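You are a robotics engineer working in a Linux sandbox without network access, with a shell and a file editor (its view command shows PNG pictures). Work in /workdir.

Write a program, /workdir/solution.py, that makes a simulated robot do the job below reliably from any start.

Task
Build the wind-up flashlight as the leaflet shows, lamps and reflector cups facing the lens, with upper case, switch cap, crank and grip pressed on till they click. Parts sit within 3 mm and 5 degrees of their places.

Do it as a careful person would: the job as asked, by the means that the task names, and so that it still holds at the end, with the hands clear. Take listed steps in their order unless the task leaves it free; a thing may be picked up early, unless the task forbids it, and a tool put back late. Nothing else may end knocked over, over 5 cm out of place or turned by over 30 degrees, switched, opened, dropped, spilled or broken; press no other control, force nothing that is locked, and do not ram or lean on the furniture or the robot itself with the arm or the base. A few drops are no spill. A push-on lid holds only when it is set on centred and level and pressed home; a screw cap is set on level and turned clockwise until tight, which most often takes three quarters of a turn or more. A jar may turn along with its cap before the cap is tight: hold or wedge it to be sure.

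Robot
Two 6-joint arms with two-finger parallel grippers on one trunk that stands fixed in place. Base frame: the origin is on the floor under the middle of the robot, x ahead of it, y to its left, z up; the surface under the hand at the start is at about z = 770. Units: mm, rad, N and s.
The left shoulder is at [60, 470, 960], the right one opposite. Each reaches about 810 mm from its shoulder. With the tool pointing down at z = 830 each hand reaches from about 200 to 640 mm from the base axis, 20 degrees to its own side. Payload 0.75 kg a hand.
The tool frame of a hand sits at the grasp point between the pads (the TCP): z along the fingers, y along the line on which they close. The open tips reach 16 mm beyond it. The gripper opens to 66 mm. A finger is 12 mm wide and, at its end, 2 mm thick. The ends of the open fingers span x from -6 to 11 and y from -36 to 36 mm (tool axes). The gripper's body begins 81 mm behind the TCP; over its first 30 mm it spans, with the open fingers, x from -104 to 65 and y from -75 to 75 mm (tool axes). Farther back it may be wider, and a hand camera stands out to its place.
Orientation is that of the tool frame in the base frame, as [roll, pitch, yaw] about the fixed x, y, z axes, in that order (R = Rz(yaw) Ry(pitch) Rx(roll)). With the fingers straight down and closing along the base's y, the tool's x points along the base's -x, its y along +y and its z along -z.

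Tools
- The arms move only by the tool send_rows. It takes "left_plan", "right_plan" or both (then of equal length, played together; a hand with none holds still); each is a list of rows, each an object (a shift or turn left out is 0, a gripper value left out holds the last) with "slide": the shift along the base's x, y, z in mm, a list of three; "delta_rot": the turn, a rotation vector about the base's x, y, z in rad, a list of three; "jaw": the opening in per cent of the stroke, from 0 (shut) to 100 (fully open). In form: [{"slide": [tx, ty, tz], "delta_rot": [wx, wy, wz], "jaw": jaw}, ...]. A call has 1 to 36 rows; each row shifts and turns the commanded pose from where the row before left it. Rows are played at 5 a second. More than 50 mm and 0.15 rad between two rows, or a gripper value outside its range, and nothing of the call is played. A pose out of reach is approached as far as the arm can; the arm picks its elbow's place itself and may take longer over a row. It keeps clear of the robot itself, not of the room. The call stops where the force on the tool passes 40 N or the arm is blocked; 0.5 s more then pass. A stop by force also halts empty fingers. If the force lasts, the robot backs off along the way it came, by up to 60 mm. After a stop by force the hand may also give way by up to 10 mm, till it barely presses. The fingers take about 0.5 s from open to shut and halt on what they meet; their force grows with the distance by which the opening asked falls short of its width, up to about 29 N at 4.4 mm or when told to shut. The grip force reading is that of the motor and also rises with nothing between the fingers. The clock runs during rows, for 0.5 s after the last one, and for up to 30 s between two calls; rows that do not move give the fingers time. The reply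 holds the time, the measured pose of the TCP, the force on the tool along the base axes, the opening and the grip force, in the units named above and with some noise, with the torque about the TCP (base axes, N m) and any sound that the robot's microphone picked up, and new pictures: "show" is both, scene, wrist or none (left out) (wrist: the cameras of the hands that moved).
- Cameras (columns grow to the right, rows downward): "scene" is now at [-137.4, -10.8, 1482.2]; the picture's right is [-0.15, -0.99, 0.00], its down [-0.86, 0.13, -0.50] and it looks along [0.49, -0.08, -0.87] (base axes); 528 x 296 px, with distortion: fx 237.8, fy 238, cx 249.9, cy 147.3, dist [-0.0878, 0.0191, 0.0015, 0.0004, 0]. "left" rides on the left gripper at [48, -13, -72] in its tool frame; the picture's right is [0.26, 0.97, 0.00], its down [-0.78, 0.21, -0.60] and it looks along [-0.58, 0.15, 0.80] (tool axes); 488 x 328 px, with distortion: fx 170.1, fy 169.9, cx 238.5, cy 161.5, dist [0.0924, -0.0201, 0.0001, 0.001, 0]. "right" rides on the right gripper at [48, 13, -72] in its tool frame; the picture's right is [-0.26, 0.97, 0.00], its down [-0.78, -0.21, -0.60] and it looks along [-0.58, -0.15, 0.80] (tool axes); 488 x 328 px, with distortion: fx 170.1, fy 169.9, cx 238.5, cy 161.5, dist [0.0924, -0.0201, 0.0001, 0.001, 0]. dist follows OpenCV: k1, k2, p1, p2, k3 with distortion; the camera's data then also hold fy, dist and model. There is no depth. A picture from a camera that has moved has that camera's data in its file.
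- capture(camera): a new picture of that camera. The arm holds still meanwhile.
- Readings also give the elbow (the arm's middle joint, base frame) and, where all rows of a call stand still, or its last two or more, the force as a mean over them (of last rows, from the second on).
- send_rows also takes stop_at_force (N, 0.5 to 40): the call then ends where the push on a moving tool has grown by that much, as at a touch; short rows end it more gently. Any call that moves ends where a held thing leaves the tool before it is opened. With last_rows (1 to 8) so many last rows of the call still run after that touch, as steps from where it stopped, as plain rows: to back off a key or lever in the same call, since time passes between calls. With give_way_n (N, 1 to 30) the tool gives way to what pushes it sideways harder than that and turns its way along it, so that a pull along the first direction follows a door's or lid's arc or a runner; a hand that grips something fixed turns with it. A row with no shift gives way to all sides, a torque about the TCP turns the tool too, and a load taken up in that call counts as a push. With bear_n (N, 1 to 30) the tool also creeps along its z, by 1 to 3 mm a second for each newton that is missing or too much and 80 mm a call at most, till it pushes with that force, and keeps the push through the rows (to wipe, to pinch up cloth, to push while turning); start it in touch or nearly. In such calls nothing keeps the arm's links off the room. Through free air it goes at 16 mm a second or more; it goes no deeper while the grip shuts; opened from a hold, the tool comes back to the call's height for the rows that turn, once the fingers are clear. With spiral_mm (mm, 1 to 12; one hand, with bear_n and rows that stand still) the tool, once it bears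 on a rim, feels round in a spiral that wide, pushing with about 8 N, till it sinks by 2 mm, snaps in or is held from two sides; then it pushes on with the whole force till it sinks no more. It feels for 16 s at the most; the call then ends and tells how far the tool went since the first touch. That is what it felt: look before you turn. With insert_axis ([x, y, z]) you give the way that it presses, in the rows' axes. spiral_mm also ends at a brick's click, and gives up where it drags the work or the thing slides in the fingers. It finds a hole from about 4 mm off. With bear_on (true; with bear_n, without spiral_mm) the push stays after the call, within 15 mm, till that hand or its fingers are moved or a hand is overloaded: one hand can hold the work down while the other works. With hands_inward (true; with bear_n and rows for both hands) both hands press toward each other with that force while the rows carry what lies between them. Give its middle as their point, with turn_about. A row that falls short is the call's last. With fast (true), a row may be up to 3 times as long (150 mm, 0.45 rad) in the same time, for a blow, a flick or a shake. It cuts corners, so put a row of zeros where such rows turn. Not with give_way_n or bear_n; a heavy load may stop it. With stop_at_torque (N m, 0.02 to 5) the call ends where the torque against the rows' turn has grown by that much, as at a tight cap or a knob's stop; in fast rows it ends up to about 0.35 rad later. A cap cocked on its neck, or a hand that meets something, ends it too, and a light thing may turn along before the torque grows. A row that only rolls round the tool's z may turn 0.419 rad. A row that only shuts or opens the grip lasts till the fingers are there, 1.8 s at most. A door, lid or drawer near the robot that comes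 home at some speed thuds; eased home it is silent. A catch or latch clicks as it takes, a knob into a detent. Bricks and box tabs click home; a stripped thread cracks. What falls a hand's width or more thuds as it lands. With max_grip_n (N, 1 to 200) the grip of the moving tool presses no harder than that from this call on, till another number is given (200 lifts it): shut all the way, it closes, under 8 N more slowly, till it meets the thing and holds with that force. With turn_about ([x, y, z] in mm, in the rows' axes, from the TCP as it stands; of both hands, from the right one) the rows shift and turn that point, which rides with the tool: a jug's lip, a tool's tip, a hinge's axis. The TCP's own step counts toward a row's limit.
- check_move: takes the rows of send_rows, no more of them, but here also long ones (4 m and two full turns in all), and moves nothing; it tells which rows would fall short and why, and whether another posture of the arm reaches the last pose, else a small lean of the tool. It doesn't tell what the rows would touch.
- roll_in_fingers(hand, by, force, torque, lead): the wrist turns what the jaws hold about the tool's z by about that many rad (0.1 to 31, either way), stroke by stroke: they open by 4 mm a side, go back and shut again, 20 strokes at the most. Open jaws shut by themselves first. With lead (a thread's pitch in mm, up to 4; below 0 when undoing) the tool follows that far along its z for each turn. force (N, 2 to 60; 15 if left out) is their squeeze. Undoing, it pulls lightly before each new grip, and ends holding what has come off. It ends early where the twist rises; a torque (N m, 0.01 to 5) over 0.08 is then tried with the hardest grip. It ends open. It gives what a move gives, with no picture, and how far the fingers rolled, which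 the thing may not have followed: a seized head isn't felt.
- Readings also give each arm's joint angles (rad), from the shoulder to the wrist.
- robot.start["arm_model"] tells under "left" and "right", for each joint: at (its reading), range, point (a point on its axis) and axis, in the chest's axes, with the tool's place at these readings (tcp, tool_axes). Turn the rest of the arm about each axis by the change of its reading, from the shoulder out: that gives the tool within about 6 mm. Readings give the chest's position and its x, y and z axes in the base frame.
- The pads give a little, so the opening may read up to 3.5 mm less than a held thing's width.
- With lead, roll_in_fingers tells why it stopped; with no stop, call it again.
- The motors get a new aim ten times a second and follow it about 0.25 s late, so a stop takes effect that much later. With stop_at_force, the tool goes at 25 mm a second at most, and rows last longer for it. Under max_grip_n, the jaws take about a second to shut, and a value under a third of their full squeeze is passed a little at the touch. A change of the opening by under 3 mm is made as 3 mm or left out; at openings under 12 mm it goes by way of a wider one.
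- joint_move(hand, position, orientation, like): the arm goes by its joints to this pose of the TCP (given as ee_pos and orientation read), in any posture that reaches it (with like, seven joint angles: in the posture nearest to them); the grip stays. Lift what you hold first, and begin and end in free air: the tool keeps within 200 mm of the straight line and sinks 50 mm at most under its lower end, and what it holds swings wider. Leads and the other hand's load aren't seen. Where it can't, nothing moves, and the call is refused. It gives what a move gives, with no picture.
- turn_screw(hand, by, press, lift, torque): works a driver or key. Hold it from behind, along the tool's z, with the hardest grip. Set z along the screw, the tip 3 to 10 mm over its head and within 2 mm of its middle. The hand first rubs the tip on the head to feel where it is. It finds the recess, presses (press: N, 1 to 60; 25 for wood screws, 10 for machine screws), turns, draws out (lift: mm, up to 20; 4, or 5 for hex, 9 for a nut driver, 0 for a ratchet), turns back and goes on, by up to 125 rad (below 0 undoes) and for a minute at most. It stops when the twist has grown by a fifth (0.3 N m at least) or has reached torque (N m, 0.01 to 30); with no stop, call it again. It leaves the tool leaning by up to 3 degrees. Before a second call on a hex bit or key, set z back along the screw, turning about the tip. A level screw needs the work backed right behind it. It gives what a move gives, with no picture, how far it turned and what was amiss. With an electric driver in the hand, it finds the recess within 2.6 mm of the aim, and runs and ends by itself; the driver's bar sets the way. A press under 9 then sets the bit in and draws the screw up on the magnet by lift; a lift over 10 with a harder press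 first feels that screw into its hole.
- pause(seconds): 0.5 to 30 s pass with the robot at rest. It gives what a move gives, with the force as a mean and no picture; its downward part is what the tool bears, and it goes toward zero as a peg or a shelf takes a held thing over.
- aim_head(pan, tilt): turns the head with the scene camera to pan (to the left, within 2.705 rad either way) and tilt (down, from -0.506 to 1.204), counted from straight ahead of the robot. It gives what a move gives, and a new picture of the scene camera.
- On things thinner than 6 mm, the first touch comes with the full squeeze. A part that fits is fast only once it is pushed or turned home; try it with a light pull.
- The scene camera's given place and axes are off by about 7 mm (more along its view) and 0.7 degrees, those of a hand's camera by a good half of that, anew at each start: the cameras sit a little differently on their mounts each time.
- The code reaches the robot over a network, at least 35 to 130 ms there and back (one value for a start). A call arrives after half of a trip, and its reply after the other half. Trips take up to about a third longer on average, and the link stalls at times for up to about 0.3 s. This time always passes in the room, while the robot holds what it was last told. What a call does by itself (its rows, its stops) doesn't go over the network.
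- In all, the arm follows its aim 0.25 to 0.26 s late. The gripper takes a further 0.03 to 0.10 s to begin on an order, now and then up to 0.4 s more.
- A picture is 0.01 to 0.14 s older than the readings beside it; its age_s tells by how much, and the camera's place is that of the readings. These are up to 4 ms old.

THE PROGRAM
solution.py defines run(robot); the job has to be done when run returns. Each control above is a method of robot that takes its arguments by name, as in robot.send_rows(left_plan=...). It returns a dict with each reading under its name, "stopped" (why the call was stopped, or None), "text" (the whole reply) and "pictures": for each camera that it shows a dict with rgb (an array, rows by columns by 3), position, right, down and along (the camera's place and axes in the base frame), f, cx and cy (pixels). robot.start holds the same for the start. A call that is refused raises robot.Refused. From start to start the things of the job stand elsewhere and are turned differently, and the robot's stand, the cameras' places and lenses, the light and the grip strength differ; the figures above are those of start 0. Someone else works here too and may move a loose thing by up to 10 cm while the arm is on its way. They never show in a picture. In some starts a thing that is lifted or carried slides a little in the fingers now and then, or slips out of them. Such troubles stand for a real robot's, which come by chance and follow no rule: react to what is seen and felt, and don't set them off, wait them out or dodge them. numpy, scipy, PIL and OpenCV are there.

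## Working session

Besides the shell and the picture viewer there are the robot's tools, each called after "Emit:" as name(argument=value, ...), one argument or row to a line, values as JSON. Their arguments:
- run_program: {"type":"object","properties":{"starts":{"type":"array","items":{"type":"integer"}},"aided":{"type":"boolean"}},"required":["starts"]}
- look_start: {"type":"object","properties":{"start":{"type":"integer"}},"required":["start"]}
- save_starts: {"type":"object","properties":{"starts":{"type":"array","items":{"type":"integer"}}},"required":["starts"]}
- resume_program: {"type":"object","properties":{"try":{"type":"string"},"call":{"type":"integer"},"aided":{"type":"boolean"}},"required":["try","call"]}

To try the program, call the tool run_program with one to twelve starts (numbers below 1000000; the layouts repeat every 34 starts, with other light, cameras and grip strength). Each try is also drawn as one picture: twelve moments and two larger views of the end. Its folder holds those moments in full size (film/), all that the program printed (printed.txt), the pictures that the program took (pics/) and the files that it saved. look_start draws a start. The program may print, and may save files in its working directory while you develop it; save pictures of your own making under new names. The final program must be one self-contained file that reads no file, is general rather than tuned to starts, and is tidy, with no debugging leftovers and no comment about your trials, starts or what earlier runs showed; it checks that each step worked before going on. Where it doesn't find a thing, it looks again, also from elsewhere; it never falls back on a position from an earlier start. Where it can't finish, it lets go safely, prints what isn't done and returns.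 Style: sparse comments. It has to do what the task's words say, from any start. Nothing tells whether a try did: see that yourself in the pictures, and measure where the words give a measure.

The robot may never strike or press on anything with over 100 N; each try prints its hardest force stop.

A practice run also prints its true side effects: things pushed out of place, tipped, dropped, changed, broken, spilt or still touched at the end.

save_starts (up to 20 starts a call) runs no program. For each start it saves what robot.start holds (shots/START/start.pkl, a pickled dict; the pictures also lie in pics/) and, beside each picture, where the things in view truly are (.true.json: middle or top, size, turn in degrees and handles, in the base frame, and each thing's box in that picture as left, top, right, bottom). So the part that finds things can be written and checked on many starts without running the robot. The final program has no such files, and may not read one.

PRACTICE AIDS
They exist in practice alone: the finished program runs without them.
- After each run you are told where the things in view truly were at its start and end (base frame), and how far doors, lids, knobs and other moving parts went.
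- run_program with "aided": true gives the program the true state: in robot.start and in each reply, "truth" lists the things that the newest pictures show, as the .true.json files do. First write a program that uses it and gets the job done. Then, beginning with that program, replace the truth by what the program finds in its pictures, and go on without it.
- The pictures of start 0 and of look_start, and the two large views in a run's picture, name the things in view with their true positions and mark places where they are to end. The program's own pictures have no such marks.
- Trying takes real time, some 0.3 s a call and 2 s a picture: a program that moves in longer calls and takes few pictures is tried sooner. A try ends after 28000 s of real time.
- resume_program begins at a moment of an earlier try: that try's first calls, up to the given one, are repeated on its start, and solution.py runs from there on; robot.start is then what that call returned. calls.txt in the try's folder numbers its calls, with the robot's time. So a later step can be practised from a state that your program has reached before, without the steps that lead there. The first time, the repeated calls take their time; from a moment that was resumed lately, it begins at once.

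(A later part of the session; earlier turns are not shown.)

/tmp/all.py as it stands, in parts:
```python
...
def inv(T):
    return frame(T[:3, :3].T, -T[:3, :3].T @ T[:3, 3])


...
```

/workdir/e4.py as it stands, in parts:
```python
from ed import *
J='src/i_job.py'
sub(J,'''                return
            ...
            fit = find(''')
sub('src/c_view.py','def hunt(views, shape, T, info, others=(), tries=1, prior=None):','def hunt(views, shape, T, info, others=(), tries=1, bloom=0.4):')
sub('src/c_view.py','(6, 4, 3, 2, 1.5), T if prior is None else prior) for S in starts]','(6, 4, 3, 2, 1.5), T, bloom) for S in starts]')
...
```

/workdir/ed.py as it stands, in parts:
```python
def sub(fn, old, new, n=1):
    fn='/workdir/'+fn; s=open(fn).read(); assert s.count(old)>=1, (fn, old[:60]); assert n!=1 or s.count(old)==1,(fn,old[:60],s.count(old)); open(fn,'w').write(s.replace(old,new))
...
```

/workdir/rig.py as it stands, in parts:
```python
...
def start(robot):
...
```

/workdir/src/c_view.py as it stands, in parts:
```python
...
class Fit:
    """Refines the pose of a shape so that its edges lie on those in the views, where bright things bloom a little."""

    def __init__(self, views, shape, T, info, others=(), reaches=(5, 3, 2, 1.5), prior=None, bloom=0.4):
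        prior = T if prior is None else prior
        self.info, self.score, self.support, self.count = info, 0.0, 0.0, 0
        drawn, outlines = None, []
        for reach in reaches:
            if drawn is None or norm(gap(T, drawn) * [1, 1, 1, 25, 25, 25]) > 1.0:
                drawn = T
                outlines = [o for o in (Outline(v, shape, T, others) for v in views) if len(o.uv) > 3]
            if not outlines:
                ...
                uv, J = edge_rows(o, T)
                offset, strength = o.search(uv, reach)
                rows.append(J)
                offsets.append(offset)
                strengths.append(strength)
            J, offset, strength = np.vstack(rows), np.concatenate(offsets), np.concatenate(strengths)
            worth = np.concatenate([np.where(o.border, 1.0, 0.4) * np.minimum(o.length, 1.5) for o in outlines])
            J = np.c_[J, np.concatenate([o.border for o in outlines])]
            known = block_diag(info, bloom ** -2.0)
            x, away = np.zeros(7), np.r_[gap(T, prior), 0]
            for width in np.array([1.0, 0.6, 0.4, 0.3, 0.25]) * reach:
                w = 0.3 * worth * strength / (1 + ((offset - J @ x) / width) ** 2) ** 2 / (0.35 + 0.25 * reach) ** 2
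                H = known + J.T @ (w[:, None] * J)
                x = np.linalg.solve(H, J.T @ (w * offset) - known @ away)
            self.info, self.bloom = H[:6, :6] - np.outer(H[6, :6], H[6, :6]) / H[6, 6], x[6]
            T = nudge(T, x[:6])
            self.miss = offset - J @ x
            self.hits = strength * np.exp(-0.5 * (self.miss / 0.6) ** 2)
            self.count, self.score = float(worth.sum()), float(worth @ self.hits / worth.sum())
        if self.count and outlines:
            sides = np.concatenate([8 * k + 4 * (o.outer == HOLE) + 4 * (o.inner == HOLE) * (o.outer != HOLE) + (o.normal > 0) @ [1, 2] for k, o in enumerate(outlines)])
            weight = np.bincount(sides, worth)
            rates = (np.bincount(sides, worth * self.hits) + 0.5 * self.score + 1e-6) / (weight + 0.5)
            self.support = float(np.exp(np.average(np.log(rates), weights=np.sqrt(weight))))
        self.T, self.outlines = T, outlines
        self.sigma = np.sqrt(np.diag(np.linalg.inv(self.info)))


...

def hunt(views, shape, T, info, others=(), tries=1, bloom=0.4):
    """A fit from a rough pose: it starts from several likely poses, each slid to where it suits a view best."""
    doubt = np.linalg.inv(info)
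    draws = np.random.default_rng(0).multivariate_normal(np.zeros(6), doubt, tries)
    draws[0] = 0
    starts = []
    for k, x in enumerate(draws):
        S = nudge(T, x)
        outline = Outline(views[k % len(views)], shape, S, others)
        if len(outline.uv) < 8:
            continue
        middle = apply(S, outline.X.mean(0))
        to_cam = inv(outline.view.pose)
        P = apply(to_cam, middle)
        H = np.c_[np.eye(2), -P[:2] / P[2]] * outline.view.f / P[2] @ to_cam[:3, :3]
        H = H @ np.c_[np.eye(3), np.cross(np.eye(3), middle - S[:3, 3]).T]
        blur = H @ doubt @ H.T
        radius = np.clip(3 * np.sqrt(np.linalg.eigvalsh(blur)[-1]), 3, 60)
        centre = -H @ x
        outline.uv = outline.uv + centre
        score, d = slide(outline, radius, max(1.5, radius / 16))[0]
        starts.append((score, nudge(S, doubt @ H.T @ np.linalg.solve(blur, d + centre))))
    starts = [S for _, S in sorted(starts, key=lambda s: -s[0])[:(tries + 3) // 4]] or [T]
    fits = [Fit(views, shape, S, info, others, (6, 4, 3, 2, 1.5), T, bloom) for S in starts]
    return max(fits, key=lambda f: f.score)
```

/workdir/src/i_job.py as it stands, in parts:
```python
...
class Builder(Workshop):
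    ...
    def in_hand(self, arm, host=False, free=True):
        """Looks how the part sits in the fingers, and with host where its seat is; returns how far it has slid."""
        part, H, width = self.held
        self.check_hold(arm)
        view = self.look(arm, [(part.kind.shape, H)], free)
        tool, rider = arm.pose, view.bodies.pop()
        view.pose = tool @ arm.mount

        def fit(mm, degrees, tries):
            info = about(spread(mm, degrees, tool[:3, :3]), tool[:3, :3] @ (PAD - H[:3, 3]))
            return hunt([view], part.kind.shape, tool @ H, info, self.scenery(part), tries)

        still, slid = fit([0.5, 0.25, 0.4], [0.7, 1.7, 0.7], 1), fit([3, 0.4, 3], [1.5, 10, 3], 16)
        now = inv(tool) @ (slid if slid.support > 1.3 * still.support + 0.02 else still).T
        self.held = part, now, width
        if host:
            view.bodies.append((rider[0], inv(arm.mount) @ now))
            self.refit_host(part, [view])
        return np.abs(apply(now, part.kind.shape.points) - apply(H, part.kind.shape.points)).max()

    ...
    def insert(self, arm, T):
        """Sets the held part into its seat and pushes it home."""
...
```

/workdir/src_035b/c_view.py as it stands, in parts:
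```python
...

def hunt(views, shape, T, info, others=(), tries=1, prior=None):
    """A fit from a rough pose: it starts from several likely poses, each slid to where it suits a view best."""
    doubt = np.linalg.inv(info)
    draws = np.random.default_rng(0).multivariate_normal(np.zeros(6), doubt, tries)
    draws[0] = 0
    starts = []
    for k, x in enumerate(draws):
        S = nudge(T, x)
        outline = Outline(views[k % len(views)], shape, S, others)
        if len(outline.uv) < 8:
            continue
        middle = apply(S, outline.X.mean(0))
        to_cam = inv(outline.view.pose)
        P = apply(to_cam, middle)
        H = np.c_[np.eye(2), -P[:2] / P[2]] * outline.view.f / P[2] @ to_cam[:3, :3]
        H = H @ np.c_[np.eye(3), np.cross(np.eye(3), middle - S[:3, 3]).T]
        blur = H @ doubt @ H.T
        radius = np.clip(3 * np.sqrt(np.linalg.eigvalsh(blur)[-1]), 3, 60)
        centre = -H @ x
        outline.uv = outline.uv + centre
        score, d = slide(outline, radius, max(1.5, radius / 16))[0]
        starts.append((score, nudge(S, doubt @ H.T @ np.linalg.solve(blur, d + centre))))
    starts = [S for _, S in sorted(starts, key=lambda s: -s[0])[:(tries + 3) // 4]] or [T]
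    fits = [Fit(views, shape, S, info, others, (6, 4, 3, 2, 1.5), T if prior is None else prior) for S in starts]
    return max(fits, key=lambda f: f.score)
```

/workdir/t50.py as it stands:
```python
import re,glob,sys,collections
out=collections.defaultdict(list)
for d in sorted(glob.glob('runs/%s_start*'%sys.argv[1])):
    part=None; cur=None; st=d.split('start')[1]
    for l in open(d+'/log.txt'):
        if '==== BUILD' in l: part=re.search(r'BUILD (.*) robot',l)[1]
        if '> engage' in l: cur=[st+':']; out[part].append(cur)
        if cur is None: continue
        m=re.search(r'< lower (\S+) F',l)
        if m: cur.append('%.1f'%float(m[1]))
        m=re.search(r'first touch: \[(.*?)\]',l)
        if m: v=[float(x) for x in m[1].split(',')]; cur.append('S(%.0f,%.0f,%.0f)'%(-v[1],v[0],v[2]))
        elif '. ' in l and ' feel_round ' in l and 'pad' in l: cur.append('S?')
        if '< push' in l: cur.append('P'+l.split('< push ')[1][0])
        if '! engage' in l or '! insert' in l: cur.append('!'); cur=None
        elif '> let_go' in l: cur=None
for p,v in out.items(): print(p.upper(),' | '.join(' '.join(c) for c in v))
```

```bash
cd /workdir; cat > e5.py <<'E'
from ed import *
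J='src/i_job.py'
sub('src/c_view.py','def hunt(views, shape, T, info, others=(), tries=1, bloom=0.4):','def hunt(views, shape, T, info, others=(), tries=1):')
sub('src/c_view.py','(6, 4, 3, 2, 1.5), T, bloom) for S in starts]','(6, 4, 3, 2, 1.5), T) for S in starts]')
sub('src/c_view.py','prior=None, bloom=0.4):','prior=None):')
sub('src/c_view.py','block_diag(info, bloom ** -2.0)','block_diag(info, 0.4 ** -2)')
sub('src/c_view.py','self.info, self.bloom = H[:6, :6] - np.outer(H[6, :6], H[6, :6]) / H[6, 6], x[6]','self.info = H[:6, :6] - np.outer(H[6, :6], H[6, :6]) / H[6, 6]')
sub('src/c_view.py','''            self.miss = offset - J @ x
            self.hits = strength * np.exp(-0.5 * (self.miss / 0.6) ** 2)''','''            self.hits = strength * np.exp(-0.5 * ((offset - J @ x) / 0.6) ** 2)''')
sub('src/c_view.py','''            sides = np.concatenate([8 * k + 4 * (o.outer == HOLE) + 4 * (o.inner == HOLE) * (o.outer != HOLE) + (o.normal > 0) @ [1, 2] for k, o in enumerate(outlines)])''','''            sides = np.concatenate([8 * k + 4 * ((o.outer == HOLE) | (o.inner == HOLE)) + (o.normal > 0) @ [1, 2]
                                    for k, o in enumerate(outlines)])''')
sub('src/c_view.py','''        self.sigma = np.sqrt(np.diag(np.linalg.inv(self.info)))
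''','')
sub('src/c_view.py','''    """Refines the pose of a shape so that its edges lie on those in the views, where bright things bloom a little."""''','''    """Refines the pose of a shape so that its edges lie on those in the views, where bright things bloom a little.

    score: the share of the edges that are found; support: the same, but high only if they are found on all sides."""''')
sub(J,'''        now = inv(tool) @ (slid if slid.support > 1.3 * still.support + 0.02 else still).T
''','''        has_slid = (slid.support - 0.02) * slid.count ** 0.6 > 1.55 * still.support * still.count ** 0.6
        now = inv(tool) @ (slid if has_slid else still).T
''')
E
python e5.py; grep -n "\.sigma\|\.miss\b\|\.bloom" src/*.py rig.py dev.py; cat src/*.py > /tmp/all.py; python lint.py /tmp/all.py; awk 'length>130{print FILENAME": "FNR": "length}' src/*.py; cat lint.py | head -30; sed -n 1,12p dev.py | cut -c1-200
```

```text
unused ['run'] []
long [535, 628, 1077]
src/d_models.py: 30: 137
src/d_models.py: 52: 133
src/d_models.py: 123: 137
src/d_models.py: 138: 134
src/g_plan.py: 34: 145
src/g_plan.py: 75: 132
src/g_plan.py: 132: 134
src/h_search.py: 166: 134
src/i_job.py: 138: 135
src/i_job.py: 526: 133
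import sys,dis,builtins,types,re
src=open(sys.argv[1]).read(); code=compile(src,'x','exec'); g={}; exec(code,g); used=set()
def walk(c):
    for i in dis.get_instructions(c):
        if i.opname in('LOAD_GLOBAL','LOAD_NAME'):
            used.add(i.argval)
            if i.argval not in g and not hasattr(builtins,i.argval) and i.opname=='LOAD_GLOBAL': print('undefined',i.argval,'in',c.co_name)
        if i.opname in('LOAD_ATTR','LOAD_METHOD'): used.add(i.argval)
    for k in c.co_consts:
        if isinstance(k,types.CodeType): walk(k)
walk(code)
print('unused',[k for k in g if k not in used and not k.startswith('__')],[k+'.'+m for k,v in g.items() if isinstance(v,type) and v.__module__=='builtins' for m in vars(v) if m not in used and not m.startswith('__')])
print('long',[n+1 for n,l in enumerate(src.split('\n')) if len(l)>135])
import glob,pickle,sys,time
for _f in sorted(glob.glob('/workdir/src/*.py')):
    exec(compile(open(_f).read(),_f,'exec'))
np.set_printoptions(suppress=True,linewidth=200,precision=2)
def sheet(ims,cols,out='/workdir/v/a.png'):
    H=max(i.shape[0] for i in ims); W=max(i.shape[1] for i in ims)
    o=np.zeros((H*((len(ims)+cols-1)//cols),W*min(cols,len(ims)),3),np.uint8)
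    for k,i in enumerate(ims): o[k//cols*H:k//cols*H+i.shape[0],k%cols*W:k%cols*W+i.shape[1]]=i
    cv2.imwrite(out,o[...,::-1])
def overlay(view,items,centre=None,size=(120,120),s=3,label='',others=(),gamma=1.0,flip=True):
    """items: list of (shape,T)"""
    outs=[Outline(view,sh,T,[b for k,b in enumerate(items) if k!=i]+list(others)) for i,(sh,T) in enumerate(items)]
```

```bash
cd /workdir; cat > solution.py <<'E'
import sys; sys.path.insert(0,'/workdir'); import rig
def run(robot): rig.start(robot)
E
sed -i "s/> engage/> descend/; s/! engage/! descend/" t50.py
```

```text
(no output)
```

Emit:
run_program(
  starts=[70,71,75,76,77,82,83,87,89,97],
  aided=true,
)

```text
start 70: the program ran to its end; ended at 1885 s after 980 calls; force stops 0; side effects: none; picture: runs/039_start70/film.png
truly, at the start (base frame, mm): dynamo middle [405.0, 206.0, 791.0], turned -2.0 degrees; storage cell middle [409.0, 117.0, 789.0], turned 98.0 degrees; storage cell middle [527.0, 206.0, 789.0], turned 61.0 degrees; small gear middle [504.0, 344.0, 779.0], turned -23.0 degrees; middle gear middle [580.0, 165.0, 782.0], turned 158.0 degrees; drive gear middle [406.0, 253.0, 792.0], turned 8.0 degrees; lamp board middle [520.0, -115.0, 794.0], turned -90.0 degrees; triple reflector middle [593.0, -152.0, 776.0], turned 72.0 degrees; front lens middle [520.0, -175.0, 794.0], turned -90.0 degrees; upper case middle [410.0, 20.0, 792.0], turned -90.0 degrees; switch cap middle [465.0, 25.0, 783.0], turned 158.0 degrees; winding crank middle [428.0, -273.0, 782.0], turned 55.0 degrees; crank grip middle [469.0, -67.0, 786.0], turned -16.0 degrees; assembly board middle [460.0, 20.0, 779.0], turned -90.0 degrees; lower case middle [520.0, 20.0, 796.0], turned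 -90.0 degrees; new white battery middle [362.0, 430.0, 798.0], turned 147.0 degrees
truly, at the end (base frame, mm): upper case middle [518.0, 19.0, 812.0], turned -90.0 degrees; switch cap middle [519.0, -33.0, 824.0], turned 147.0 degrees; winding crank middle [524.0, -24.0, 832.0], turned 101.0 degrees; crank grip middle [529.0, -51.0, 843.0], turned -176.0 degrees; battery stand middle [380.0, 475.0, 781.0], turned -90.0 degrees; test battery box middle [642.0, -330.0, 791.0], turned -95.0 degrees
truly, parts that move: test key slides from 0 (shut) to 2 (open) mm: -0 at the start, -0 to -0 on the way, -0 at the end
reflector: the fingers are blocked
reflector: the fingers are blocked
reflector: the fingers are blocked
The flashlight is built.
dyna:42 firs:50 seco:47 smal:57 midd:52 driv:53 lamp:58 refl:187 lens:47 uppe:86 swit:54 cran:96 grip:88 calls 980 real 2132 cpu 182

start 71: the program ran to its end; ended at 1908 s after 1015 calls; force stops 0; side effects: none; picture: runs/039_start71/film.png
truly, at the start (base frame, mm): dynamo middle [354.0, 208.0, 791.0], turned -128.0 degrees; storage cell middle [540.0, 198.0, 777.0], turned -93.0 degrees; storage cell middle [474.0, 312.0, 789.0], turned -70.0 degrees; small gear middle [478.0, 249.0, 788.0], turned 83.0 degrees; middle gear middle [364.0, 338.0, 786.0], turned 25.0 degrees; drive gear middle [530.0, 323.0, 789.0], turned 13.0 degrees; lamp board middle [470.0, -65.0, 794.0], turned -90.0 degrees; triple reflector middle [496.0, -203.0, 794.0], turned 31.0 degrees; front lens middle [470.0, -125.0, 794.0], turned -90.0 degrees; upper case middle [360.0, 70.0, 792.0], turned -90.0 degrees; winding crank middle [404.0, -75.0, 786.0], turned 28.0 degrees; crank grip middle [448.0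, -198.0, 786.0], turned 106.0 degrees; assembly board middle [410.0, 70.0, 779.0], turned -90.0 degrees; lower case middle [470.0, 70.0, 796.0], turned -90.0 degrees; flat battery box middle [608.0, -135.0, 791.0], turned -81.0 degrees; untested alkaline battery middle [589.0, -267.0, 779.0], turned 157.0 degrees
truly, at the end (base frame, mm): upper case middle [471.0, 70.0, 812.0], turned -90.0 degrees; switch cap middle [471.0, 18.0, 824.0], turned 2.0 degrees; winding crank middle [473.0, 27.0, 833.0], turned 93.0 degrees; crank grip middle [474.0, 0.0, 843.0], turned -170.0 degrees; new white battery middle [312.0, 480.0, 798.0], turned 147.0 degrees; dead battery middle [348.0, 480.0, 798.0], turned 147.0 degrees; new white battery middle [312.0, 525.0, 798.0], turned 147.0 degrees; dead battery middle [348.0, 525.0, 798.0], turned 147.0 degrees; battery stand middle [330.0, 525.0, 781.0], turned -90.0 degrees; new white battery middle [312.0, 570.0, 798.0], turned 147.0 degrees; dead battery middle [348.0, 570.0, 798.0], turned 147.0 degrees; untested alkaline battery middle [592.0, -306.0, 779.0], turned 17.0 degrees; rechargeable battery box middle [625.0, -416.0, 791.0], turned -104.0 degrees; test battery box middle [592.0, -280.0, 791.0], turned -95.0 degrees; rechargeable battery middle [626.0, -440.0, 779.0], turned 168.0 degrees; sponge middle [615.0, -530.0, 786.0]
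switch cap: the switch cap cannot be grasped
switch cap: the switch cap cannot be grasped
The flashlight is built.
dyna:51 firs:49 seco:88 smal:51 midd:43 driv:61 lamp:59 refl:138 lens:53 uppe:132 swit:72 cran:102 grip:55 calls 1015 real 2138 cpu 212

start 75: the program ran to its end; ended at 1996 s after 954 calls; force stops 0; side effects: none; picture: runs/039_start75/film.png
truly, at the start (base frame, mm): dynamo middle [406.0, 177.0, 791.0], turned 98.0 degrees; storage cell middle [572.0, 334.0, 780.0], turned 137.0 degrees; small gear middle [536.0, 208.0, 788.0], turned -78.0 degrees; middle gear middle [463.0, 129.0, 786.0], turned 22.0 degrees; drive gear middle [502.0, 283.0, 792.0], turned 77.0 degrees; triple reflector middle [644.0, -250.0, 776.0], turned -27.0 degrees; upper case middle [460.0, 20.0, 792.0], turned -90.0 degrees; winding crank middle [435.0, -87.0, 786.0], turned 14.0 degrees; crank grip middle [408.0, -27.0, 786.0], turned -6.0 degrees; new white battery middle [412.0, 430.0, 798.0], turned 147.0 degrees; dead battery middle [448.0, 430.0, 798.0], turned 147.0 degrees; new white battery middle [412.0, 475.0, 798.0], turned 147.0 degrees; dead battery middle [448.0, 475.0, 798.0], turned 147.0 degrees; battery stand middle [430.0, 475.0, 781.0], turned -90.0 degrees; assembly board middle [510.0, 20.0, 779.0], turned -90.0 degrees; new white battery middle [412.0, 520.0, 798.0], turned 147.0 degrees
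truly, at the end (base frame, mm): upper case middle [571.0, 21.0, 812.0], turned -89.0 degrees; winding crank middle [571.0, -23.0, 833.0], turned 89.0 degrees; battery stand middle [430.0, 475.0, 781.0], turned -90.0 degrees
truly, parts that move: test key slides from 0 (shut) to 2 (open) mm: -0 at the start, -0 to -0 on the way, -0 at the end; grey torch zoom head slides from 0 (shut) to 14 (open) mm: 0 at the start, 0 to 0 on the way, 0 at the end
second cell: the second cell cannot be grasped
second cell: the second cell cannot be grasped
second cell: the second cell cannot be grasped
second cell: the second cell cannot be grasped
second cell: the second cell cannot be grasped
second cell: the second cell cannot be grasped
second cell: the second cell cannot be grasped
second cell: the second cell cannot be grasped
second cell: the second cell cannot be grasped
second cell: the second cell cannot be grasped
second cell: the second cell cannot be grasped
The flashlight is built.
dyna:45 firs:43 seco:110 smal:53 midd:49 driv:55 lamp:58 refl:69 lens:44 uppe:101 swit:54 cran:104 grip:106 calls 954 real 2139 cpu 234

start 76: the program ran to its end; ended at 2134 s after 1099 calls; force stops 0; side effects: none; picture: runs/039_start76/film.png
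truly, at the start (base frame, mm): dynamo middle [632.0, 148.0, 782.0], turned 57.0 degrees; storage cell middle [504.0, 122.0, 789.0], turned -38.0 degrees; small gear middle [527.0, 204.0, 788.0], turned 30.0 degrees; middle gear middle [481.0, 315.0, 781.0], turned 165.0 degrees; drive gear middle [431.0, 250.0, 792.0], turned 65.0 degrees; lamp board middle [570.0, -115.0, 794.0], turned -90.0 degrees; triple reflector middle [403.0, -237.0, 794.0], turned 172.0 degrees; front lens middle [570.0, -175.0, 794.0], turned -90.0 degrees; upper case middle [460.0, 20.0, 792.0], turned -90.0 degrees; switch cap middle [509.0, -77.0, 783.0], turned 102.0 degrees; winding crank middle [480.0, -219.0, 786.0], turned 170.0 degrees; crank grip middle [542.0, -276.0, 777.0], turned -109.0 degrees; assembly board middle [510.0, 20.0, 779.0], turned -90.0 degrees; lower case middle [570.0, 20.0, 796.0], turned -90.0 degrees; new white battery middle [412.0, 430.0, 798.0], turned 147.0 degrees; new white battery middle [412.0, 475.0, 798.0], turned 147.0 degrees
truly, at the end (base frame, mm): upper case middle [570.0, 19.0, 812.0], turned -91.0 degrees; switch cap middle [569.0, -33.0, 824.0], turned 75.0 degrees; winding crank middle [573.0, -24.0, 833.0], turned 94.0 degrees; crank grip middle [575.0, -52.0, 843.0], turned 129.0 degrees; battery stand middle [430.0, 475.0, 781.0], turned -90.0 degrees
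truly, parts that move: test key slides from 0 (shut) to 2 (open) mm: -0 at the start, -0 to -0 on the way, -0 at the end
The flashlight is built.
dyna:49 firs:42 seco:51 smal:54 midd:51 driv:54 lamp:62 refl:99 lens:64 uppe:206 swit:63 cran:157 grip:81 calls 1099 real 2499 cpu 206

start 77: the program ran to its end; ended at 3634 s after 1883 calls; force stops 9, the hardest at 64 N; side effects: none; picture: runs/039_start77/film.png
truly, at the start (base frame, mm): dynamo middle [394.0, 331.0, 791.0], turned -176.0 degrees; storage cell middle [418.0, 224.0, 789.0], turned 126.0 degrees; storage cell middle [421.0, 436.0, 780.0], turned -12.0 degrees; small gear middle [443.0, 290.0, 788.0], turned -165.0 degrees; middle gear middle [529.0, 356.0, 783.0], turned -71.0 degrees; drive gear middle [527.0, 276.0, 790.0], turned 101.0 degrees; lamp board middle [470.0, -15.0, 794.0], turned -90.0 degrees; triple reflector middle [414.0, -121.0, 794.0], turned 106.0 degrees; front lens middle [470.0, -75.0, 794.0], turned -90.0 degrees; upper case middle [360.0, 120.0, 792.0], turned -90.0 degrees; winding crank middle [333.0, -169.0, 782.0], turned -160.0 degrees; crank grip middle [531.0, 94.0, 777.0], turned -174.0 degrees; assembly board middle [410.0, 120.0, 779.0], turned -90.0 degrees; lower case middle [470.0, 120.0, 796.0], turned -90.0 degrees; flat battery box middle [608.0, -85.0, 791.0], turned -81.0 degrees; dead battery middle [348.0, 530.0, 798.0], turned 147.0 degrees
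truly, at the end (base frame, mm): drive gear middle [473.0, 99.0, 819.0], turned 150.0 degrees; upper case middle [473.0, 118.0, 812.0], turned -90.0 degrees; switch cap middle [473.0, 66.0, 824.0], turned 84.0 degrees; winding crank middle [483.0, 75.0, 831.0], turned 111.0 degrees; crank grip middle [365.0, 65.0, 786.0], turned -167.0 degrees; new white battery middle [312.0, 530.0, 798.0], turned 147.0 degrees; dead battery middle [348.0, 530.0, 798.0], turned 147.0 degrees; new white battery middle [312.0, 575.0, 798.0], turned 147.0 degrees; dead battery middle [348.0, 575.0, 798.0], turned 147.0 degrees; battery stand middle [330.0, 575.0, 781.0], turned -90.0 degrees; new white battery middle [312.0, 620.0, 798.0], turned 147.0 degrees; dead battery middle [348.0, 620.0, 798.0], turned 147.0 degrees; sponge middle [615.0, -480.0, 786.0]; rechargeable battery box middle [625.0, -366.0, 791.0], turned -104.0 degrees; rechargeable battery middle [626.0, -390.0, 779.0], turned 168.0 degrees; assembly board middle [412.0, 118.0, 779.0], turned -90.0 degrees
truly, parts that move: test key slides from 0 (shut) to 2 (open) mm: -0 at the start, -0 to -0 on the way, -0 at the end
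grip: stopped in row 4 (left hand): the force on the tool passed its limit at 42 N (the readings are
grip: stopped in row 12 (left hand): the force on the tool passed its limit at 45 N (the readings ar
grip: stopped in row 12 (left hand): the force on the tool passed its limit at 48 N (the readings ar
grip: stopped in row 31 (left hand): the force on the tool passed its limit at 48 N (the readings ar
grip: stopped in row 11 (left hand): the force on the tool passed its limit at 48 N (the readings ar
grip: stopped in row 10 (left hand): the force on the tool passed its limit at 49 N (the readings ar
grip: stopped in row 26 (left hand): the force on the tool passed its limit at 48 N (the readings ar
grip: stopped in row 10 (left hand): the force on the tool passed its limit at 50 N (the readings ar
grip: stopped in row 10 (left hand): the force on the tool passed its limit at 64 N (the readings ar
Stopped: the grip does not go into its place. Not mounted: grip
dyna:50 firs:46 seco:50 smal:51 midd:56 driv:56 lamp:50 refl:96 lens:56 uppe:186 swit:88 cran:95 calls 1883 real 3591 cpu 303

start 82: the program ran to its end; ended at 2936 s after 1507 calls; force stops 0; side effects: none; picture: runs/039_start82/film.png
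truly, at the start (base frame, mm): dynamo middle [585.0, -55.0, 782.0], turned -109.0 degrees; storage cell middle [590.0, 160.0, 777.0], turned -92.0 degrees; small gear middle [488.0, 219.0, 788.0], turned 2.0 degrees; middle gear middle [383.0, 236.0, 786.0], turned -135.0 degrees; drive gear middle [344.0, 111.0, 790.0], turned 82.0 degrees; lamp board middle [520.0, -165.0, 794.0], turned -90.0 degrees; triple reflector middle [590.0, -117.0, 776.0], turned 8.0 degrees; front lens middle [520.0, -225.0, 794.0], turned -90.0 degrees; upper case middle [410.0, -30.0, 792.0], turned -90.0 degrees; switch cap middle [461.0, -87.0, 783.0], turned 125.0 degrees; winding crank middle [425.0, -176.0, 786.0], turned -105.0 degrees; crank grip middle [509.0, -320.0, 777.0], turned -119.0 degrees; assembly board middle [460.0, -30.0, 779.0], turned -90.0 degrees; lower case middle [520.0, -30.0, 796.0], turned -90.0 degrees; new white battery middle [362.0, 380.0, 798.0], turned 147.0 degrees; dead battery middle [398.0, 380.0, 798.0], turned 147.0 degrees
truly, at the end (base frame, mm): upper case middle [520.0, -29.0, 812.0], turned -90.0 degrees; switch cap middle [520.0, -81.0, 824.0], turned 117.0 degrees; winding crank middle [522.0, -71.0, 833.0], turned 92.0 degrees; crank grip middle [524.0, -99.0, 843.0], turned -116.0 degrees; battery stand middle [380.0, 425.0, 781.0], turned -90.0 degrees; untested alkaline battery middle [642.0, -406.0, 779.0], turned 17.0 degrees; test battery box middle [642.0, -380.0, 791.0], turned -95.0 degrees; untested alkaline battery middle [650.0, -345.0, 779.0], turned -3.0 degrees; rechargeable battery box middle [675.0, -516.0, 791.0], turned -104.0 degrees; sponge middle [665.0, -630.0, 786.0]
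truly, parts that move: test key slides from 0 (shut) to 2 (open) mm: -0 at the start, -0 to -0 on the way, -0 at the end
grip: the fingers are blocked
grip: the fingers are blocked
grip: the fingers are blocked
grip: the fingers are blocked
grip: the fingers are blocked
grip: the fingers are blocked
grip: the fingers are blocked
grip: the fingers are blocked
grip: the fingers are blocked
grip: the fingers are blocked
grip: the fingers are blocked
grip: the fingers are blocked
The flashlight is built.
dyna:49 firs:90 seco:96 smal:48 midd:48 driv:58 lamp:58 refl:136 lens:56 uppe:82 swit:56 cran:102 grip:531 calls 1507 real 3011 cpu 290

start 83: the program ran to its end; ended at 1519 s after 669 calls; force stops 0; side effects: none; picture: runs/039_start83/film.png
truly, at the start (base frame, mm): dynamo middle [536.0, -33.0, 791.0], turned -9.0 degrees; storage cell middle [482.0, 180.0, 789.0], turned 124.0 degrees; storage cell middle [475.0, 334.0, 789.0], turned 100.0 degrees; small gear middle [548.0, 308.0, 788.0], turned -137.0 degrees; middle gear middle [587.0, 145.0, 781.0], turned -99.0 degrees; drive gear middle [403.0, 349.0, 792.0], turned 165.0 degrees; lamp board middle [520.0, -65.0, 794.0], turned -90.0 degrees; triple reflector middle [404.0, 15.0, 794.0], turned -81.0 degrees; front lens middle [520.0, -125.0, 794.0], turned -90.0 degrees; upper case middle [390.0, 130.0, 792.0], turned -104.0 degrees; switch cap middle [436.0, -20.0, 783.0], turned 65.0 degrees; winding crank middle [497.0, -180.0, 786.0], turned -114.0 degrees; crank grip middle [353.0, -200.0, 786.0], turned -178.0 degrees; assembly board middle [460.0, 70.0, 779.0], turned -90.0 degrees; lower case middle [520.0, 70.0, 796.0], turned -90.0 degrees
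truly, at the end (base frame, mm): small gear middle [520.0, 101.0, 805.0], turned -162.0 degrees; middle gear middle [520.0, 78.0, 808.0], turned -101.0 degrees; drive gear middle [520.0, 51.0, 818.0], turned -45.0 degrees; triple reflector middle [520.0, 10.0, 798.0], turned -90.0 degrees; front lens middle [387.0, -2.0, 780.0], turned 1.0 degrees; upper case middle [434.0, 280.0, 792.0], turned -30.0 degrees; switch cap middle [455.0, -111.0, 783.0], turned 63.0 degrees; winding crank middle [497.0, -180.0, 786.0], turned -114.0 degrees; crank grip middle [353.0, -199.0, 786.0], turned 94.0 degrees; battery stand middle [380.0, 525.0, 781.0], turned -90.0 degrees; untested alkaline battery middle [642.0, -306.0, 779.0], turned 17.0 degrees; test battery box middle [642.0, -280.0, 791.0], turned -95.0 degrees; rechargeable battery box middle [675.0, -416.0, 791.0], turned -104.0 degrees; sponge middle [665.0, -530.0, 786.0]
lens: the lens has slid in the fingers
lens: the lens cannot be grasped
lens: the lens cannot be grasped
lens: the lens cannot be grasped
lens: the lens cannot be grasped
lens: the lens cannot be grasped
lens: the lens cannot be grasped
lens: the lens cannot be grasped
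lens: the lens cannot be grasped
lens: the lens cannot be grasped
lens: the lens cannot be grasped
lens: the lens cannot be grasped
lens: the lens cannot be grasped
lens: the lens cannot be grasped
Stopped: the lens does not go into its place. Not mounted: lens, upper case, switch cap, crank, grip
dyna:56 firs:44 seco:37 smal:48 midd:48 driv:56 lamp:57 refl:62 calls 669 real 1583 cpu 183

start 87: the program ran to its end; ended at 1879 s after 943 calls; force stops 0; side effects: none; picture: runs/039_start87/film.png
truly, at the start (base frame, mm): dynamo middle [514.0, 215.0, 791.0], turned 46.0 degrees; storage cell middle [304.0, 164.0, 789.0], turned 116.0 degrees; storage cell middle [471.0, 256.0, 789.0], turned -141.0 degrees; small gear middle [422.0, 235.0, 788.0], turned -120.0 degrees; middle gear middle [534.0, 157.0, 782.0], turned -74.0 degrees; drive gear middle [303.0, 256.0, 792.0], turned 11.0 degrees; lamp board middle [470.0, -65.0, 794.0], turned -90.0 degrees; triple reflector middle [548.0, -177.0, 776.0], turned 37.0 degrees; front lens middle [470.0, -125.0, 794.0], turned -90.0 degrees; upper case middle [360.0, 70.0, 792.0], turned -90.0 degrees; switch cap middle [435.0, -101.0, 783.0], turned 42.0 degrees; winding crank middle [336.0, -112.0, 786.0], turned 116.0 degrees; crank grip middle [480.0, -90.0, 786.0], turned -21.0 degrees; assembly board middle [410.0, 70.0, 779.0], turned -90.0 degrees; lower case middle [470.0, 70.0, 796.0], turned -90.0 degrees; flat battery box middle [608.0, -135.0, 791.0], turned -81.0 degrees
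truly, at the end (base frame, mm): upper case middle [471.0, 71.0, 812.0], turned -90.0 degrees; switch cap middle [471.0, 19.0, 824.0], turned 72.0 degrees; winding crank middle [472.0, 27.0, 833.0], turned 92.0 degrees; crank grip middle [473.0, -1.0, 843.0], turned -171.0 degrees; new white battery middle [312.0, 480.0, 798.0], turned 147.0 degrees; battery stand middle [330.0, 525.0, 781.0], turned -90.0 degrees; new white battery middle [312.0, 570.0, 798.0], turned 147.0 degrees; dead battery middle [348.0, 570.0, 798.0], turned 147.0 degrees; untested alkaline battery middle [592.0, -306.0, 779.0], turned 17.0 degrees; rechargeable battery box middle [625.0, -416.0, 791.0], turned -104.0 degrees; sponge middle [615.0, -530.0, 786.0]; rechargeable battery middle [626.0, -440.0, 779.0], turned 168.0 degrees; test battery box middle [592.0, -280.0, 791.0], turned -95.0 degrees; rechargeable battery middle [628.0, -391.0, 779.0], turned -38.0 degrees; assembly board middle [410.0, 70.0, 779.0], turned -90.0 degrees; lower case middle [471.0, 71.0, 796.0], turned -90.0 degrees
truly, parts that move: test key slides from 0 (shut) to 2 (open) mm: -0 at the start, -0 to -0 on the way, -0 at the end
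The flashlight is built.
dyna:49 firs:47 seco:83 smal:45 midd:46 driv:57 lamp:49 refl:105 lens:50 uppe:74 swit:56 cran:115 grip:104 calls 943 real 2038 cpu 173

start 89: the program ran to its end; ended at 2502 s after 1208 calls; force stops 0; side effects: none; picture: runs/039_start89/film.png
truly, at the start (base frame, mm): dynamo middle [480.0, -255.0, 786.0], turned 82.0 degrees; storage cell middle [328.0, 213.0, 780.0], turned 82.0 degrees; storage cell middle [377.0, 177.0, 789.0], turned -36.0 degrees; small gear middle [451.0, 106.0, 788.0], turned 35.0 degrees; middle gear middle [265.0, 83.0, 786.0], turned -6.0 degrees; drive gear middle [322.0, 91.0, 792.0], turned -177.0 degrees; lamp board middle [420.0, -215.0, 794.0], turned -90.0 degrees; triple reflector middle [368.0, -243.0, 794.0], turned -110.0 degrees; front lens middle [420.0, -275.0, 794.0], turned -90.0 degrees; upper case middle [307.0, -60.0, 792.0], turned -119.0 degrees; switch cap middle [432.0, -374.0, 774.0], turned 153.0 degrees; winding crank middle [326.0, -342.0, 786.0], turned -46.0 degrees; crank grip middle [442.0, -340.0, 786.0], turned 162.0 degrees; assembly board middle [360.0, -80.0, 779.0], turned -90.0 degrees; lower case middle [420.0, -80.0, 796.0], turned -90.0 degrees; flat battery box middle [558.0, -285.0, 791.0], turned -81.0 degrees
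truly, at the end (base frame, mm): drive gear middle [420.0, -98.0, 818.0], turned 149.0 degrees; triple reflector middle [420.0, -141.0, 798.0], turned -89.0 degrees; front lens middle [420.0, -151.0, 798.0], turned -90.0 degrees; upper case middle [420.0, -80.0, 812.0], turned -89.0 degrees; switch cap middle [421.0, -132.0, 824.0], turned 106.0 degrees; winding crank middle [419.0, -123.0, 833.0], turned 88.0 degrees; crank grip middle [438.0, -138.0, 826.0], turned 78.0 degrees; dead battery middle [298.0, 420.0, 798.0], turned 147.0 degrees; new white battery middle [262.0, 420.0, 798.0], turned 147.0 degrees; dead battery middle [298.0, 375.0, 798.0], turned 147.0 degrees; new white battery middle [262.0, 375.0, 798.0], turned 147.0 degrees; dead battery middle [298.0, 330.0, 798.0], turned 147.0 degrees; battery stand middle [280.0, 375.0, 781.0], turned -90.0 degrees; new white battery middle [262.0, 330.0, 798.0], turned 147.0 degrees; test battery box middle [542.0, -430.0, 791.0], turned -95.0 degrees; untested alkaline battery middle [539.0, -417.0, 779.0], turned 157.0 degrees
truly, parts that move: test key slides from 0 (shut) to 2 (open) mm: -0 at the start, -0 to -0 on the way, -0 at the end
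Stopped: the grip was not found. Not mounted: grip
dyna:45 firs:88 seco:86 smal:56 midd:49 driv:59 lamp:48 refl:53 lens:77 uppe:92 swit:54 cran:148 calls 1208 real 2595 cpu 215

start 97: the program ran to its end; ended at 1779 s after 933 calls; force stops 0; side effects: none; picture: runs/039_start97/film.png
truly, at the start (base frame, mm): dynamo middle [603.0, 191.0, 791.0], turned 179.0 degrees; storage cell middle [421.0, 243.0, 789.0], turned -86.0 degrees; storage cell middle [564.0, 237.0, 789.0], turned -7.0 degrees; small gear middle [571.0, 365.0, 779.0], turned -108.0 degrees; middle gear middle [454.0, 353.0, 785.0], turned 39.0 degrees; drive gear middle [490.0, 278.0, 792.0], turned 58.0 degrees; lamp board middle [570.0, -65.0, 794.0], turned -90.0 degrees; triple reflector middle [420.0, -67.0, 794.0], turned -3.0 degrees; front lens middle [570.0, -125.0, 794.0], turned -90.0 degrees; upper case middle [439.0, 118.0, 792.0], turned 78.0 degrees; switch cap middle [450.0, -16.0, 783.0], turned -143.0 degrees; winding crank middle [502.0, -125.0, 786.0], turned -125.0 degrees; crank grip middle [538.0, -195.0, 786.0], turned -7.0 degrees; assembly board middle [510.0, 70.0, 779.0], turned -90.0 degrees; lower case middle [570.0, 70.0, 796.0], turned -90.0 degrees; new white battery middle [412.0, 480.0, 798.0], turned 147.0 degrees
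truly, at the end (base frame, mm): upper case middle [571.0, 70.0, 812.0], turned -89.0 degrees; switch cap middle [572.0, 18.0, 824.0], turned -168.0 degrees; winding crank middle [566.0, 28.0, 832.0], turned 81.0 degrees; crank grip middle [561.0, 0.0, 843.0], turned -107.0 degrees; battery stand middle [430.0, 525.0, 781.0], turned -90.0 degrees
truly, parts that move: test key slides from 0 (shut) to 2 (open) mm: -0 at the start, -0 to -0 on the way, -0 at the end
The flashlight is built.
dyna:48 firs:49 seco:47 smal:56 midd:57 driv:56 lamp:50 refl:87 lens:50 uppe:116 swit:57 cran:99 grip:103 calls 933 real 2081 cpu 177
```

```bash
cd /workdir; cat lv.py | head -40; grep -n "BUILD" runs/039_start77/log.txt | tail -4 | cut -c1-90
```

```text
import sys,re
run=sys.argv[1]; a=int(sys.argv[2]); b=int(sys.argv[3]); lev=int(sys.argv[4]) if len(sys.argv)>4 else 1
import glob
fn=glob.glob('/workdir/runs/%s/log.txt'%run.replace('_','_start'))[0]
last=None; buf=[]
def flush():
    global buf,last
    if buf:
        n=buf[0][0]; 
        if lev>=2: print(n,last,' '.join('%s|%s'%(p,F) for _,p,w,F,t in buf),'w'+buf[-1][2],*[x[4] for x in buf if x[4]])
        elif lev==1 and (last[2:] not in('travel','shot','line','rise','lead_to','settle') or any(x[4] for x in buf)): print(n,last,buf[0][1],'z',' '.join('%s|%s'%(p.split(',')[2],F.split(',')[2]) for _,p,w,F,t in buf),'>',','.join(buf[-1][1].split(',')[:2]),'w'+buf[-1][2],*[x[4] for x in buf if x[4]])
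        elif any(x[4] for x in buf): print(n,last,*[x[4] for x in buf if x[4]])
    buf=[]; last=None
for l in open(fn):
    m=re.match(r'\s*(\d+) (.*)',l.rstrip())
    if not m or not a<=int(m[1])<=b: continue
    n,s=m[1],m[2].strip()
    k=re.match(r'\. (\w \w*) \d+ pad (\S+) w(\S+) F(\S+)\s*(.*)',s)
    if k:
        if k[1]!=last: flush()
        last=k[1]; buf.append((n,k[2],k[3],k[4],re.sub(r'stops so far.*? N( \| )?','',k[5]).strip()[:150])); continue
    if lev<3 and re.match(r'> (lower|in_hand|close_views|carry|let_go|push|track|inspect|feel)|< (carry|seek|move|in_hand)',s): continue
    if lev<2 and re.match(r'~ (refit_host lower|take_stock|place_view|find)|> (seek|move|insert)|< lower',s): continue
    if lev<1 and s[0]=='~': continue
    flush()
    print(n,re.sub(r' d \S+| y-?\d+\.0','',s)[:170] if lev<3 else s)
flush()
1241: 566 ==== BUILD upper case robot time 1159 real 1331 cpu 134 MB 374
1532: 752 ==== BUILD switch cap robot time 1397 real 1649 cpu 151 MB 374
1713: 840 ==== BUILD crank robot time 1561 real 1820 cpu 165 MB 374
1897: 935 ==== BUILD grip robot time 1728 real 1978 cpu 181 MB 374
```

```bash
cd /workdir; python lv.py 039_77 895 1130 0 | cut -c1-170 | head -120
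```

```text
910 > descend left 4.9,0.2,21.3 17.6,0.2,42.2 0.00
921 < descend True
922 l push heard: snap
924 < push True
935 < track True crank@43.9,0.6,53.3 t1 TRUE 44.0,1.0,54.0 t2 mis 1.8,-0.1,1.3
935 ==== DONE crank@43.9,0.6,53.3 t1 TRUE 44.0,1.0,54.0 t2 mis 1.8,-0.1,1.3
935 SAVED s12 935
935 ==== BUILD grip robot time 1728 real 1978 cpu 181 MB 374
941 < inspect True grip@26.8,61.2,-1.7 t90 TRUE 26.0,61.0,-2.0 t90
941 > grasp left grip@26.8,61.2,-1.7 t90 T(-13.0,0.0,10.0 l90) 14.60 6.00
961 > put_down left T(-225.5,-118.8,7.3 l90)
991 < inspect True grip@-221.3,-113.8,7.8 t90 TRUE -221.0,-113.0,7.0 t90
991 > grasp left grip@-221.3,-113.8,7.8 t90 T(-10.0,0.0,17.8 l53) 14.60 6.00
1010 > descend left 7.4,-0.0,19.4 69.9,1.2,54.9 -0.10
1021 l feel_round the left tool went since the first touch: [1.1, -0.4, -0.4]
1021 < descend False
1029 > descend left 8.1,-0.1,19.9 59.0,2.4,52.8 -0.97
1042 < descend True
1060 < push False
1071 < track False grip@59.1,2.7,61.8 t5 TRUE 60.0,5.0,64.0 t2 mis 7.8,0.1,46.9
1077 < track False grip@59.1,2.7,61.8 t5 TRUE 60.0,5.0,64.0 t2 mis 12.0,2.0,54.9
1083 < inspect False grip@59.1,2.7,61.8 t5 TRUE 60.0,5.0,64.0 t2 mis 12.0,2.0,54.9
1083 > survey
1122 > take_stock .
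1122 < take_stock -
1124 LOOSEN 7
1128 < inspect False grip@None TRUE 60.0,5.0,64.0 t2
```

```bash
cd /workdir; python lv.py 039_77 1002 1080 2 | cut -c1-330 | grep -v place_view
```

```text
1002 l lower -222.3,-115.3,6.2|-4,1,1 w20.9
1002 < lower 0.74 F1
1003 l grip -222.4,-114.8,5.8|-4,1,4 w13.7
1004 l rise -221.9,-112.4,9.4|-3,1,-1 -223.7,-116.9,10.9|5,-1,-4 -221.4,-113.3,17.9|0,0,-3 w13.7
1006 > insert left T(72.1,1.1,55.5 l1)
1007 l travel 73.0,1.3,95.7|-2,2,1 w13.7
1008 l shot 73.2,1.3,95.8|-3,2,2 w13.7
1008 ~ in_hand grip sup 0.27/0.18 n54 at 71.6,2.3,97.5 t1.0  TRUE 71.0,2.0,97.0 t1
1008 ~ in_hand grip sup 0.36/0.18 n55 at 71.5,2.3,97.3 t2.5  TRUE 71.0,2.0,97.0 t1
1008 ~ refit_host upper case sup 0.44/0.18 n93 at 0.5,0.3,32.9 t0.2
1008 ~ refit_host crank sup 0.48/0.24 n34 at 43.7,1.1,53.0 t1.2
1009 l line 73.2,1.0,80.1|1,1,1 w13.7
1010 l shot 73.2,1.0,79.9|1,0,2 w13.7
1010 ~ in_hand grip sup 0.29/0.18 n54 at 71.6,1.3,81.4 t1.2  TRUE 71.0,1.0,81.0 t2
1010 ~ in_hand grip sup 0.33/0.18 n56 at 71.3,1.4,81.3 t2.1  TRUE 71.0,1.0,81.0 t2
1010 ~ refit_host upper case sup 0.49/0.18 n119 at 0.6,0.3,32.9 t0.2
1010 ~ refit_host crank sup 0.65/0.24 n3 at 42.8,0.7,52.7 t1.4
1010 > descend left 7.4,-0.0,19.4 69.9,1.2,54.9 -0.10
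1011 l settle 71.7,0.3,73.0|-4,3,3 71.1,0.7,72.2|1,-1,0 71.8,1.5,73.0|-6,3,1 72.6,1.7,74.2|-5,3,1 72.1,0.8,73.0|3,-2,0 71.3,-0.4,71.7|4,-2,-0 w13.7
1017 l lower 72.7,0.8,70.6|2,-2,4 72.9,0.6,70.3|-5,2,4 73.1,0.5,70.2|-6,2,4 73.4,0.5,69.8|1,-3,6 w13.7
1020 < lower 7.44 F6
1021 l feel_round 73.7,1.3,69.3|-6,2,5 w13.7 the left tool went since the first touch: [1.1, -0.4, -0.4]
1021 < descend False
1022 l ease 73.7,1.4,69.3|1,-1,5 73.6,1.4,69.3|-5,0,4 w13.7
1024 l rise 70.0,5.6,71.4|-4,2,0 73.8,1.7,74.7|8,-4,-2 w13.7
1026 l travel 77.9,-6.3,89.7|-3,2,2 w13.7
1027 l shot 78.0,-6.4,89.6|-3,2,0 w13.7
1027 ~ in_hand grip sup 0.32/0.18 n54 at 76.7,-5.6,91.3 t1.9  TRUE 77.0,-5.0,91.0 t2
1027 ~ in_hand grip sup 0.33/0.18 n57 at 76.4,-5.5,91.3 t1.4  TRUE 77.0,-5.0,91.0 t2
1027 ~ refit_host upper case sup 0.39/0.18 n96 at 0.2,0.2,32.7 t0.1
1027 ~ refit_host crank sup 0.00/0.24 n0 at 40.2,1.0,51.9 t2.0
1028 l line 67.9,2.4,74.6|1,-1,2 w13.7
1029 l shot 68.3,1.6,73.5|1,-0,1 w13.7
1029 ~ in_hand grip sup 0.30/0.18 n56 at 66.7,2.1,75.0 t1.4  TRUE 66.0,2.0,75.0 t2
1029 ~ in_hand grip sup 0.35/0.18 n55 at 66.5,2.1,75.0 t2.3  TRUE 66.0,2.0,75.0 t2
1029 ~ refit_host upper case sup 0.41/0.18 n131 at 0.1,-0.1,32.9 t0.1
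1029 ~ refit_host crank sup 0.00/0.24 n0 at 36.0,1.5,51.1 t2.7
1029 > descend left 8.1,-0.1,19.9 59.0,2.4,52.8 -0.97
1030 l settle 61.1,2.6,71.2|6,-5,-2 60.7,1.9,71.4|3,-2,-2 61.2,2.9,72.8|-2,2,-1 61.0,1.8,70.8|5,-3,-1 61.1,1.7,71.1|-3,1,-1 61.5,2.2,72.2|-3,0,-1 w13.7
1036 l lower 60.2,1.7,68.9|2,-2,-0 60.7,2.1,67.6|2,-0,0 62.1,1.8,66.2|1,0,1 60.5,2.7,64.1|-4,1,1 60.4,2.6,63.0|-6,2,2 60.9,3.2,62.8|-4,2,4 61.1,3.4,62.7|-6,4,6 w13.7
1042 < lower 1.55 F6
1042 < descend True
1043 l lower 61.5,3.7,62.7|-6,4,6 62.0,4.6,62.8|-7,4,6 62.3,4.8,62.9|-2,2,6 62.4,4.9,62.9|-6,3,7 62.5,5.0,63.0|-5,3,6 62.9,4.9,63.0|2,0,7 63.0,5.0,63.1|2,0,8 63.3,5.1,63.0|3,0,9 w13.7
1050 < lower 1.80 F9
1051 l push 63.5,5.5,63.1|1,1,7 63.5,5.4,62.4|0,-2,16 63.2,4.5,62.6|-2,1,13 62.8,3.4,61.9|1,-4,25 62.4,3.3,62.1|-3,1,18 62.2,2.7,61.0|3,-5,30 61.9,2.3,61.2|-2,-2,28 60.8,2.3,58.7|4,-7,33 60.8,2.1,58.6|2,-5,28 63.5,4.7,60.2|-2,1,4 w14.1
1060 < push False
1061 l grip 63.6,4.6,60.3|-0,0,-0 w17.9
1062 l rise 63.9,4.2,61.8|-6,2,1 64.2,4.4,66.8|-2,1,-2 62.6,3.7,66.8|8,-5,-4 63.2,5.7,78.0|1,-1,-4 w17.9
1065 > seek grip@59.1,2.7,61.8 t5
1066 l travel 35.4,-10.5,88.4|6,-8,-1 w66.1
1067 l shot 35.3,-10.3,88.6|6,-7,-0 w66.1
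1068 l travel 101.5,-21.8,74.3|0,-0,1 w66.1
1069 l shot 101.5,-21.8,74.2|1,-0,1 w66.1
1070 l travel 55.1,20.7,97.6|5,-3,-3 w66.1
1071 l shot 55.0,20.8,97.8|4,-2,-2 w66.1
1071 ~ refit_host upper case sup 0.22/0.18 n714 at -0.3,0.2,32.9 t0.1
1071 ~ refit_host crank sup 0.00/0.24 n0 at 32.0,0.4,47.4 t8.5
1071 ~ track grip sup 0.00/0.18 n0 at 59.1,2.7,61.8 t5.3  TRUE 60.0,5.0,64.0 t2
1071 ~ track grip sup 0.00/0.18 n0 at 59.1,2.7,61.8 t5.3  TRUE 60.0,5.0,64.0 t2
1071 ~ track grip sup 0.00/0.18 n3 at 59.4,2.6,61.8 t5.3  TRUE 60.0,5.0,64.0 t2
1071 < track False grip@59.1,2.7,61.8 t5 TRUE 60.0,5.0,64.0 t2 mis 7.8,0.1,46.9
1072 l travel 65.1,-20.8,80.9|-5,5,-0 w66.1
1073 l shot 65.4,-20.6,81.1|-5,6,-0 w66.1
1074 l travel 63.7,-1.3,77.7|-5,4,1 w66.1
1075 l shot 63.8,-1.2,77.7|-4,4,0 w66.1
1076 l travel 89.0,3.0,53.7|-3,4,0 w66.1
1077 l shot 89.5,3.5,53.7|-2,2,2 w66.1
1077 ~ refit_host upper case sup 0.29/0.18 n1220 at -0.6,0.2,33.1 t0.2
1077 ~ refit_host crank sup 0.00/0.24 n0 at 18.8,4.1,45.2 t8.3
1077 ~ track grip sup 0.00/0.18 n0 at 59.1,2.7,61.8 t5.3  TRUE 60.0,5.0,64.0 t2
1077 ~ track grip sup 0.00/0.18 n0 at 59.1,2.7,61.8 t5.3  TRUE 60.0,5.0,64.0 t2
1077 ~ track grip sup 0.00/0.18 n21 at 64.2,1.4,60.4 t11.1  TRUE 60.0,5.0,64.0 t2
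1077 < track False grip@59.1,2.7,61.8 t5 TRUE 60.0,5.0,64.0 t2 mis 12.0,2.0,54.9
1078 l travel 35.4,-14.9,87.7|6,-6,-2 w66.1
1079 l shot 35.3,-15.0,87.9|6,-6,-1 w66.1
1080 l travel 100.0,-21.6,77.5|-2,2,1 w66.1
```

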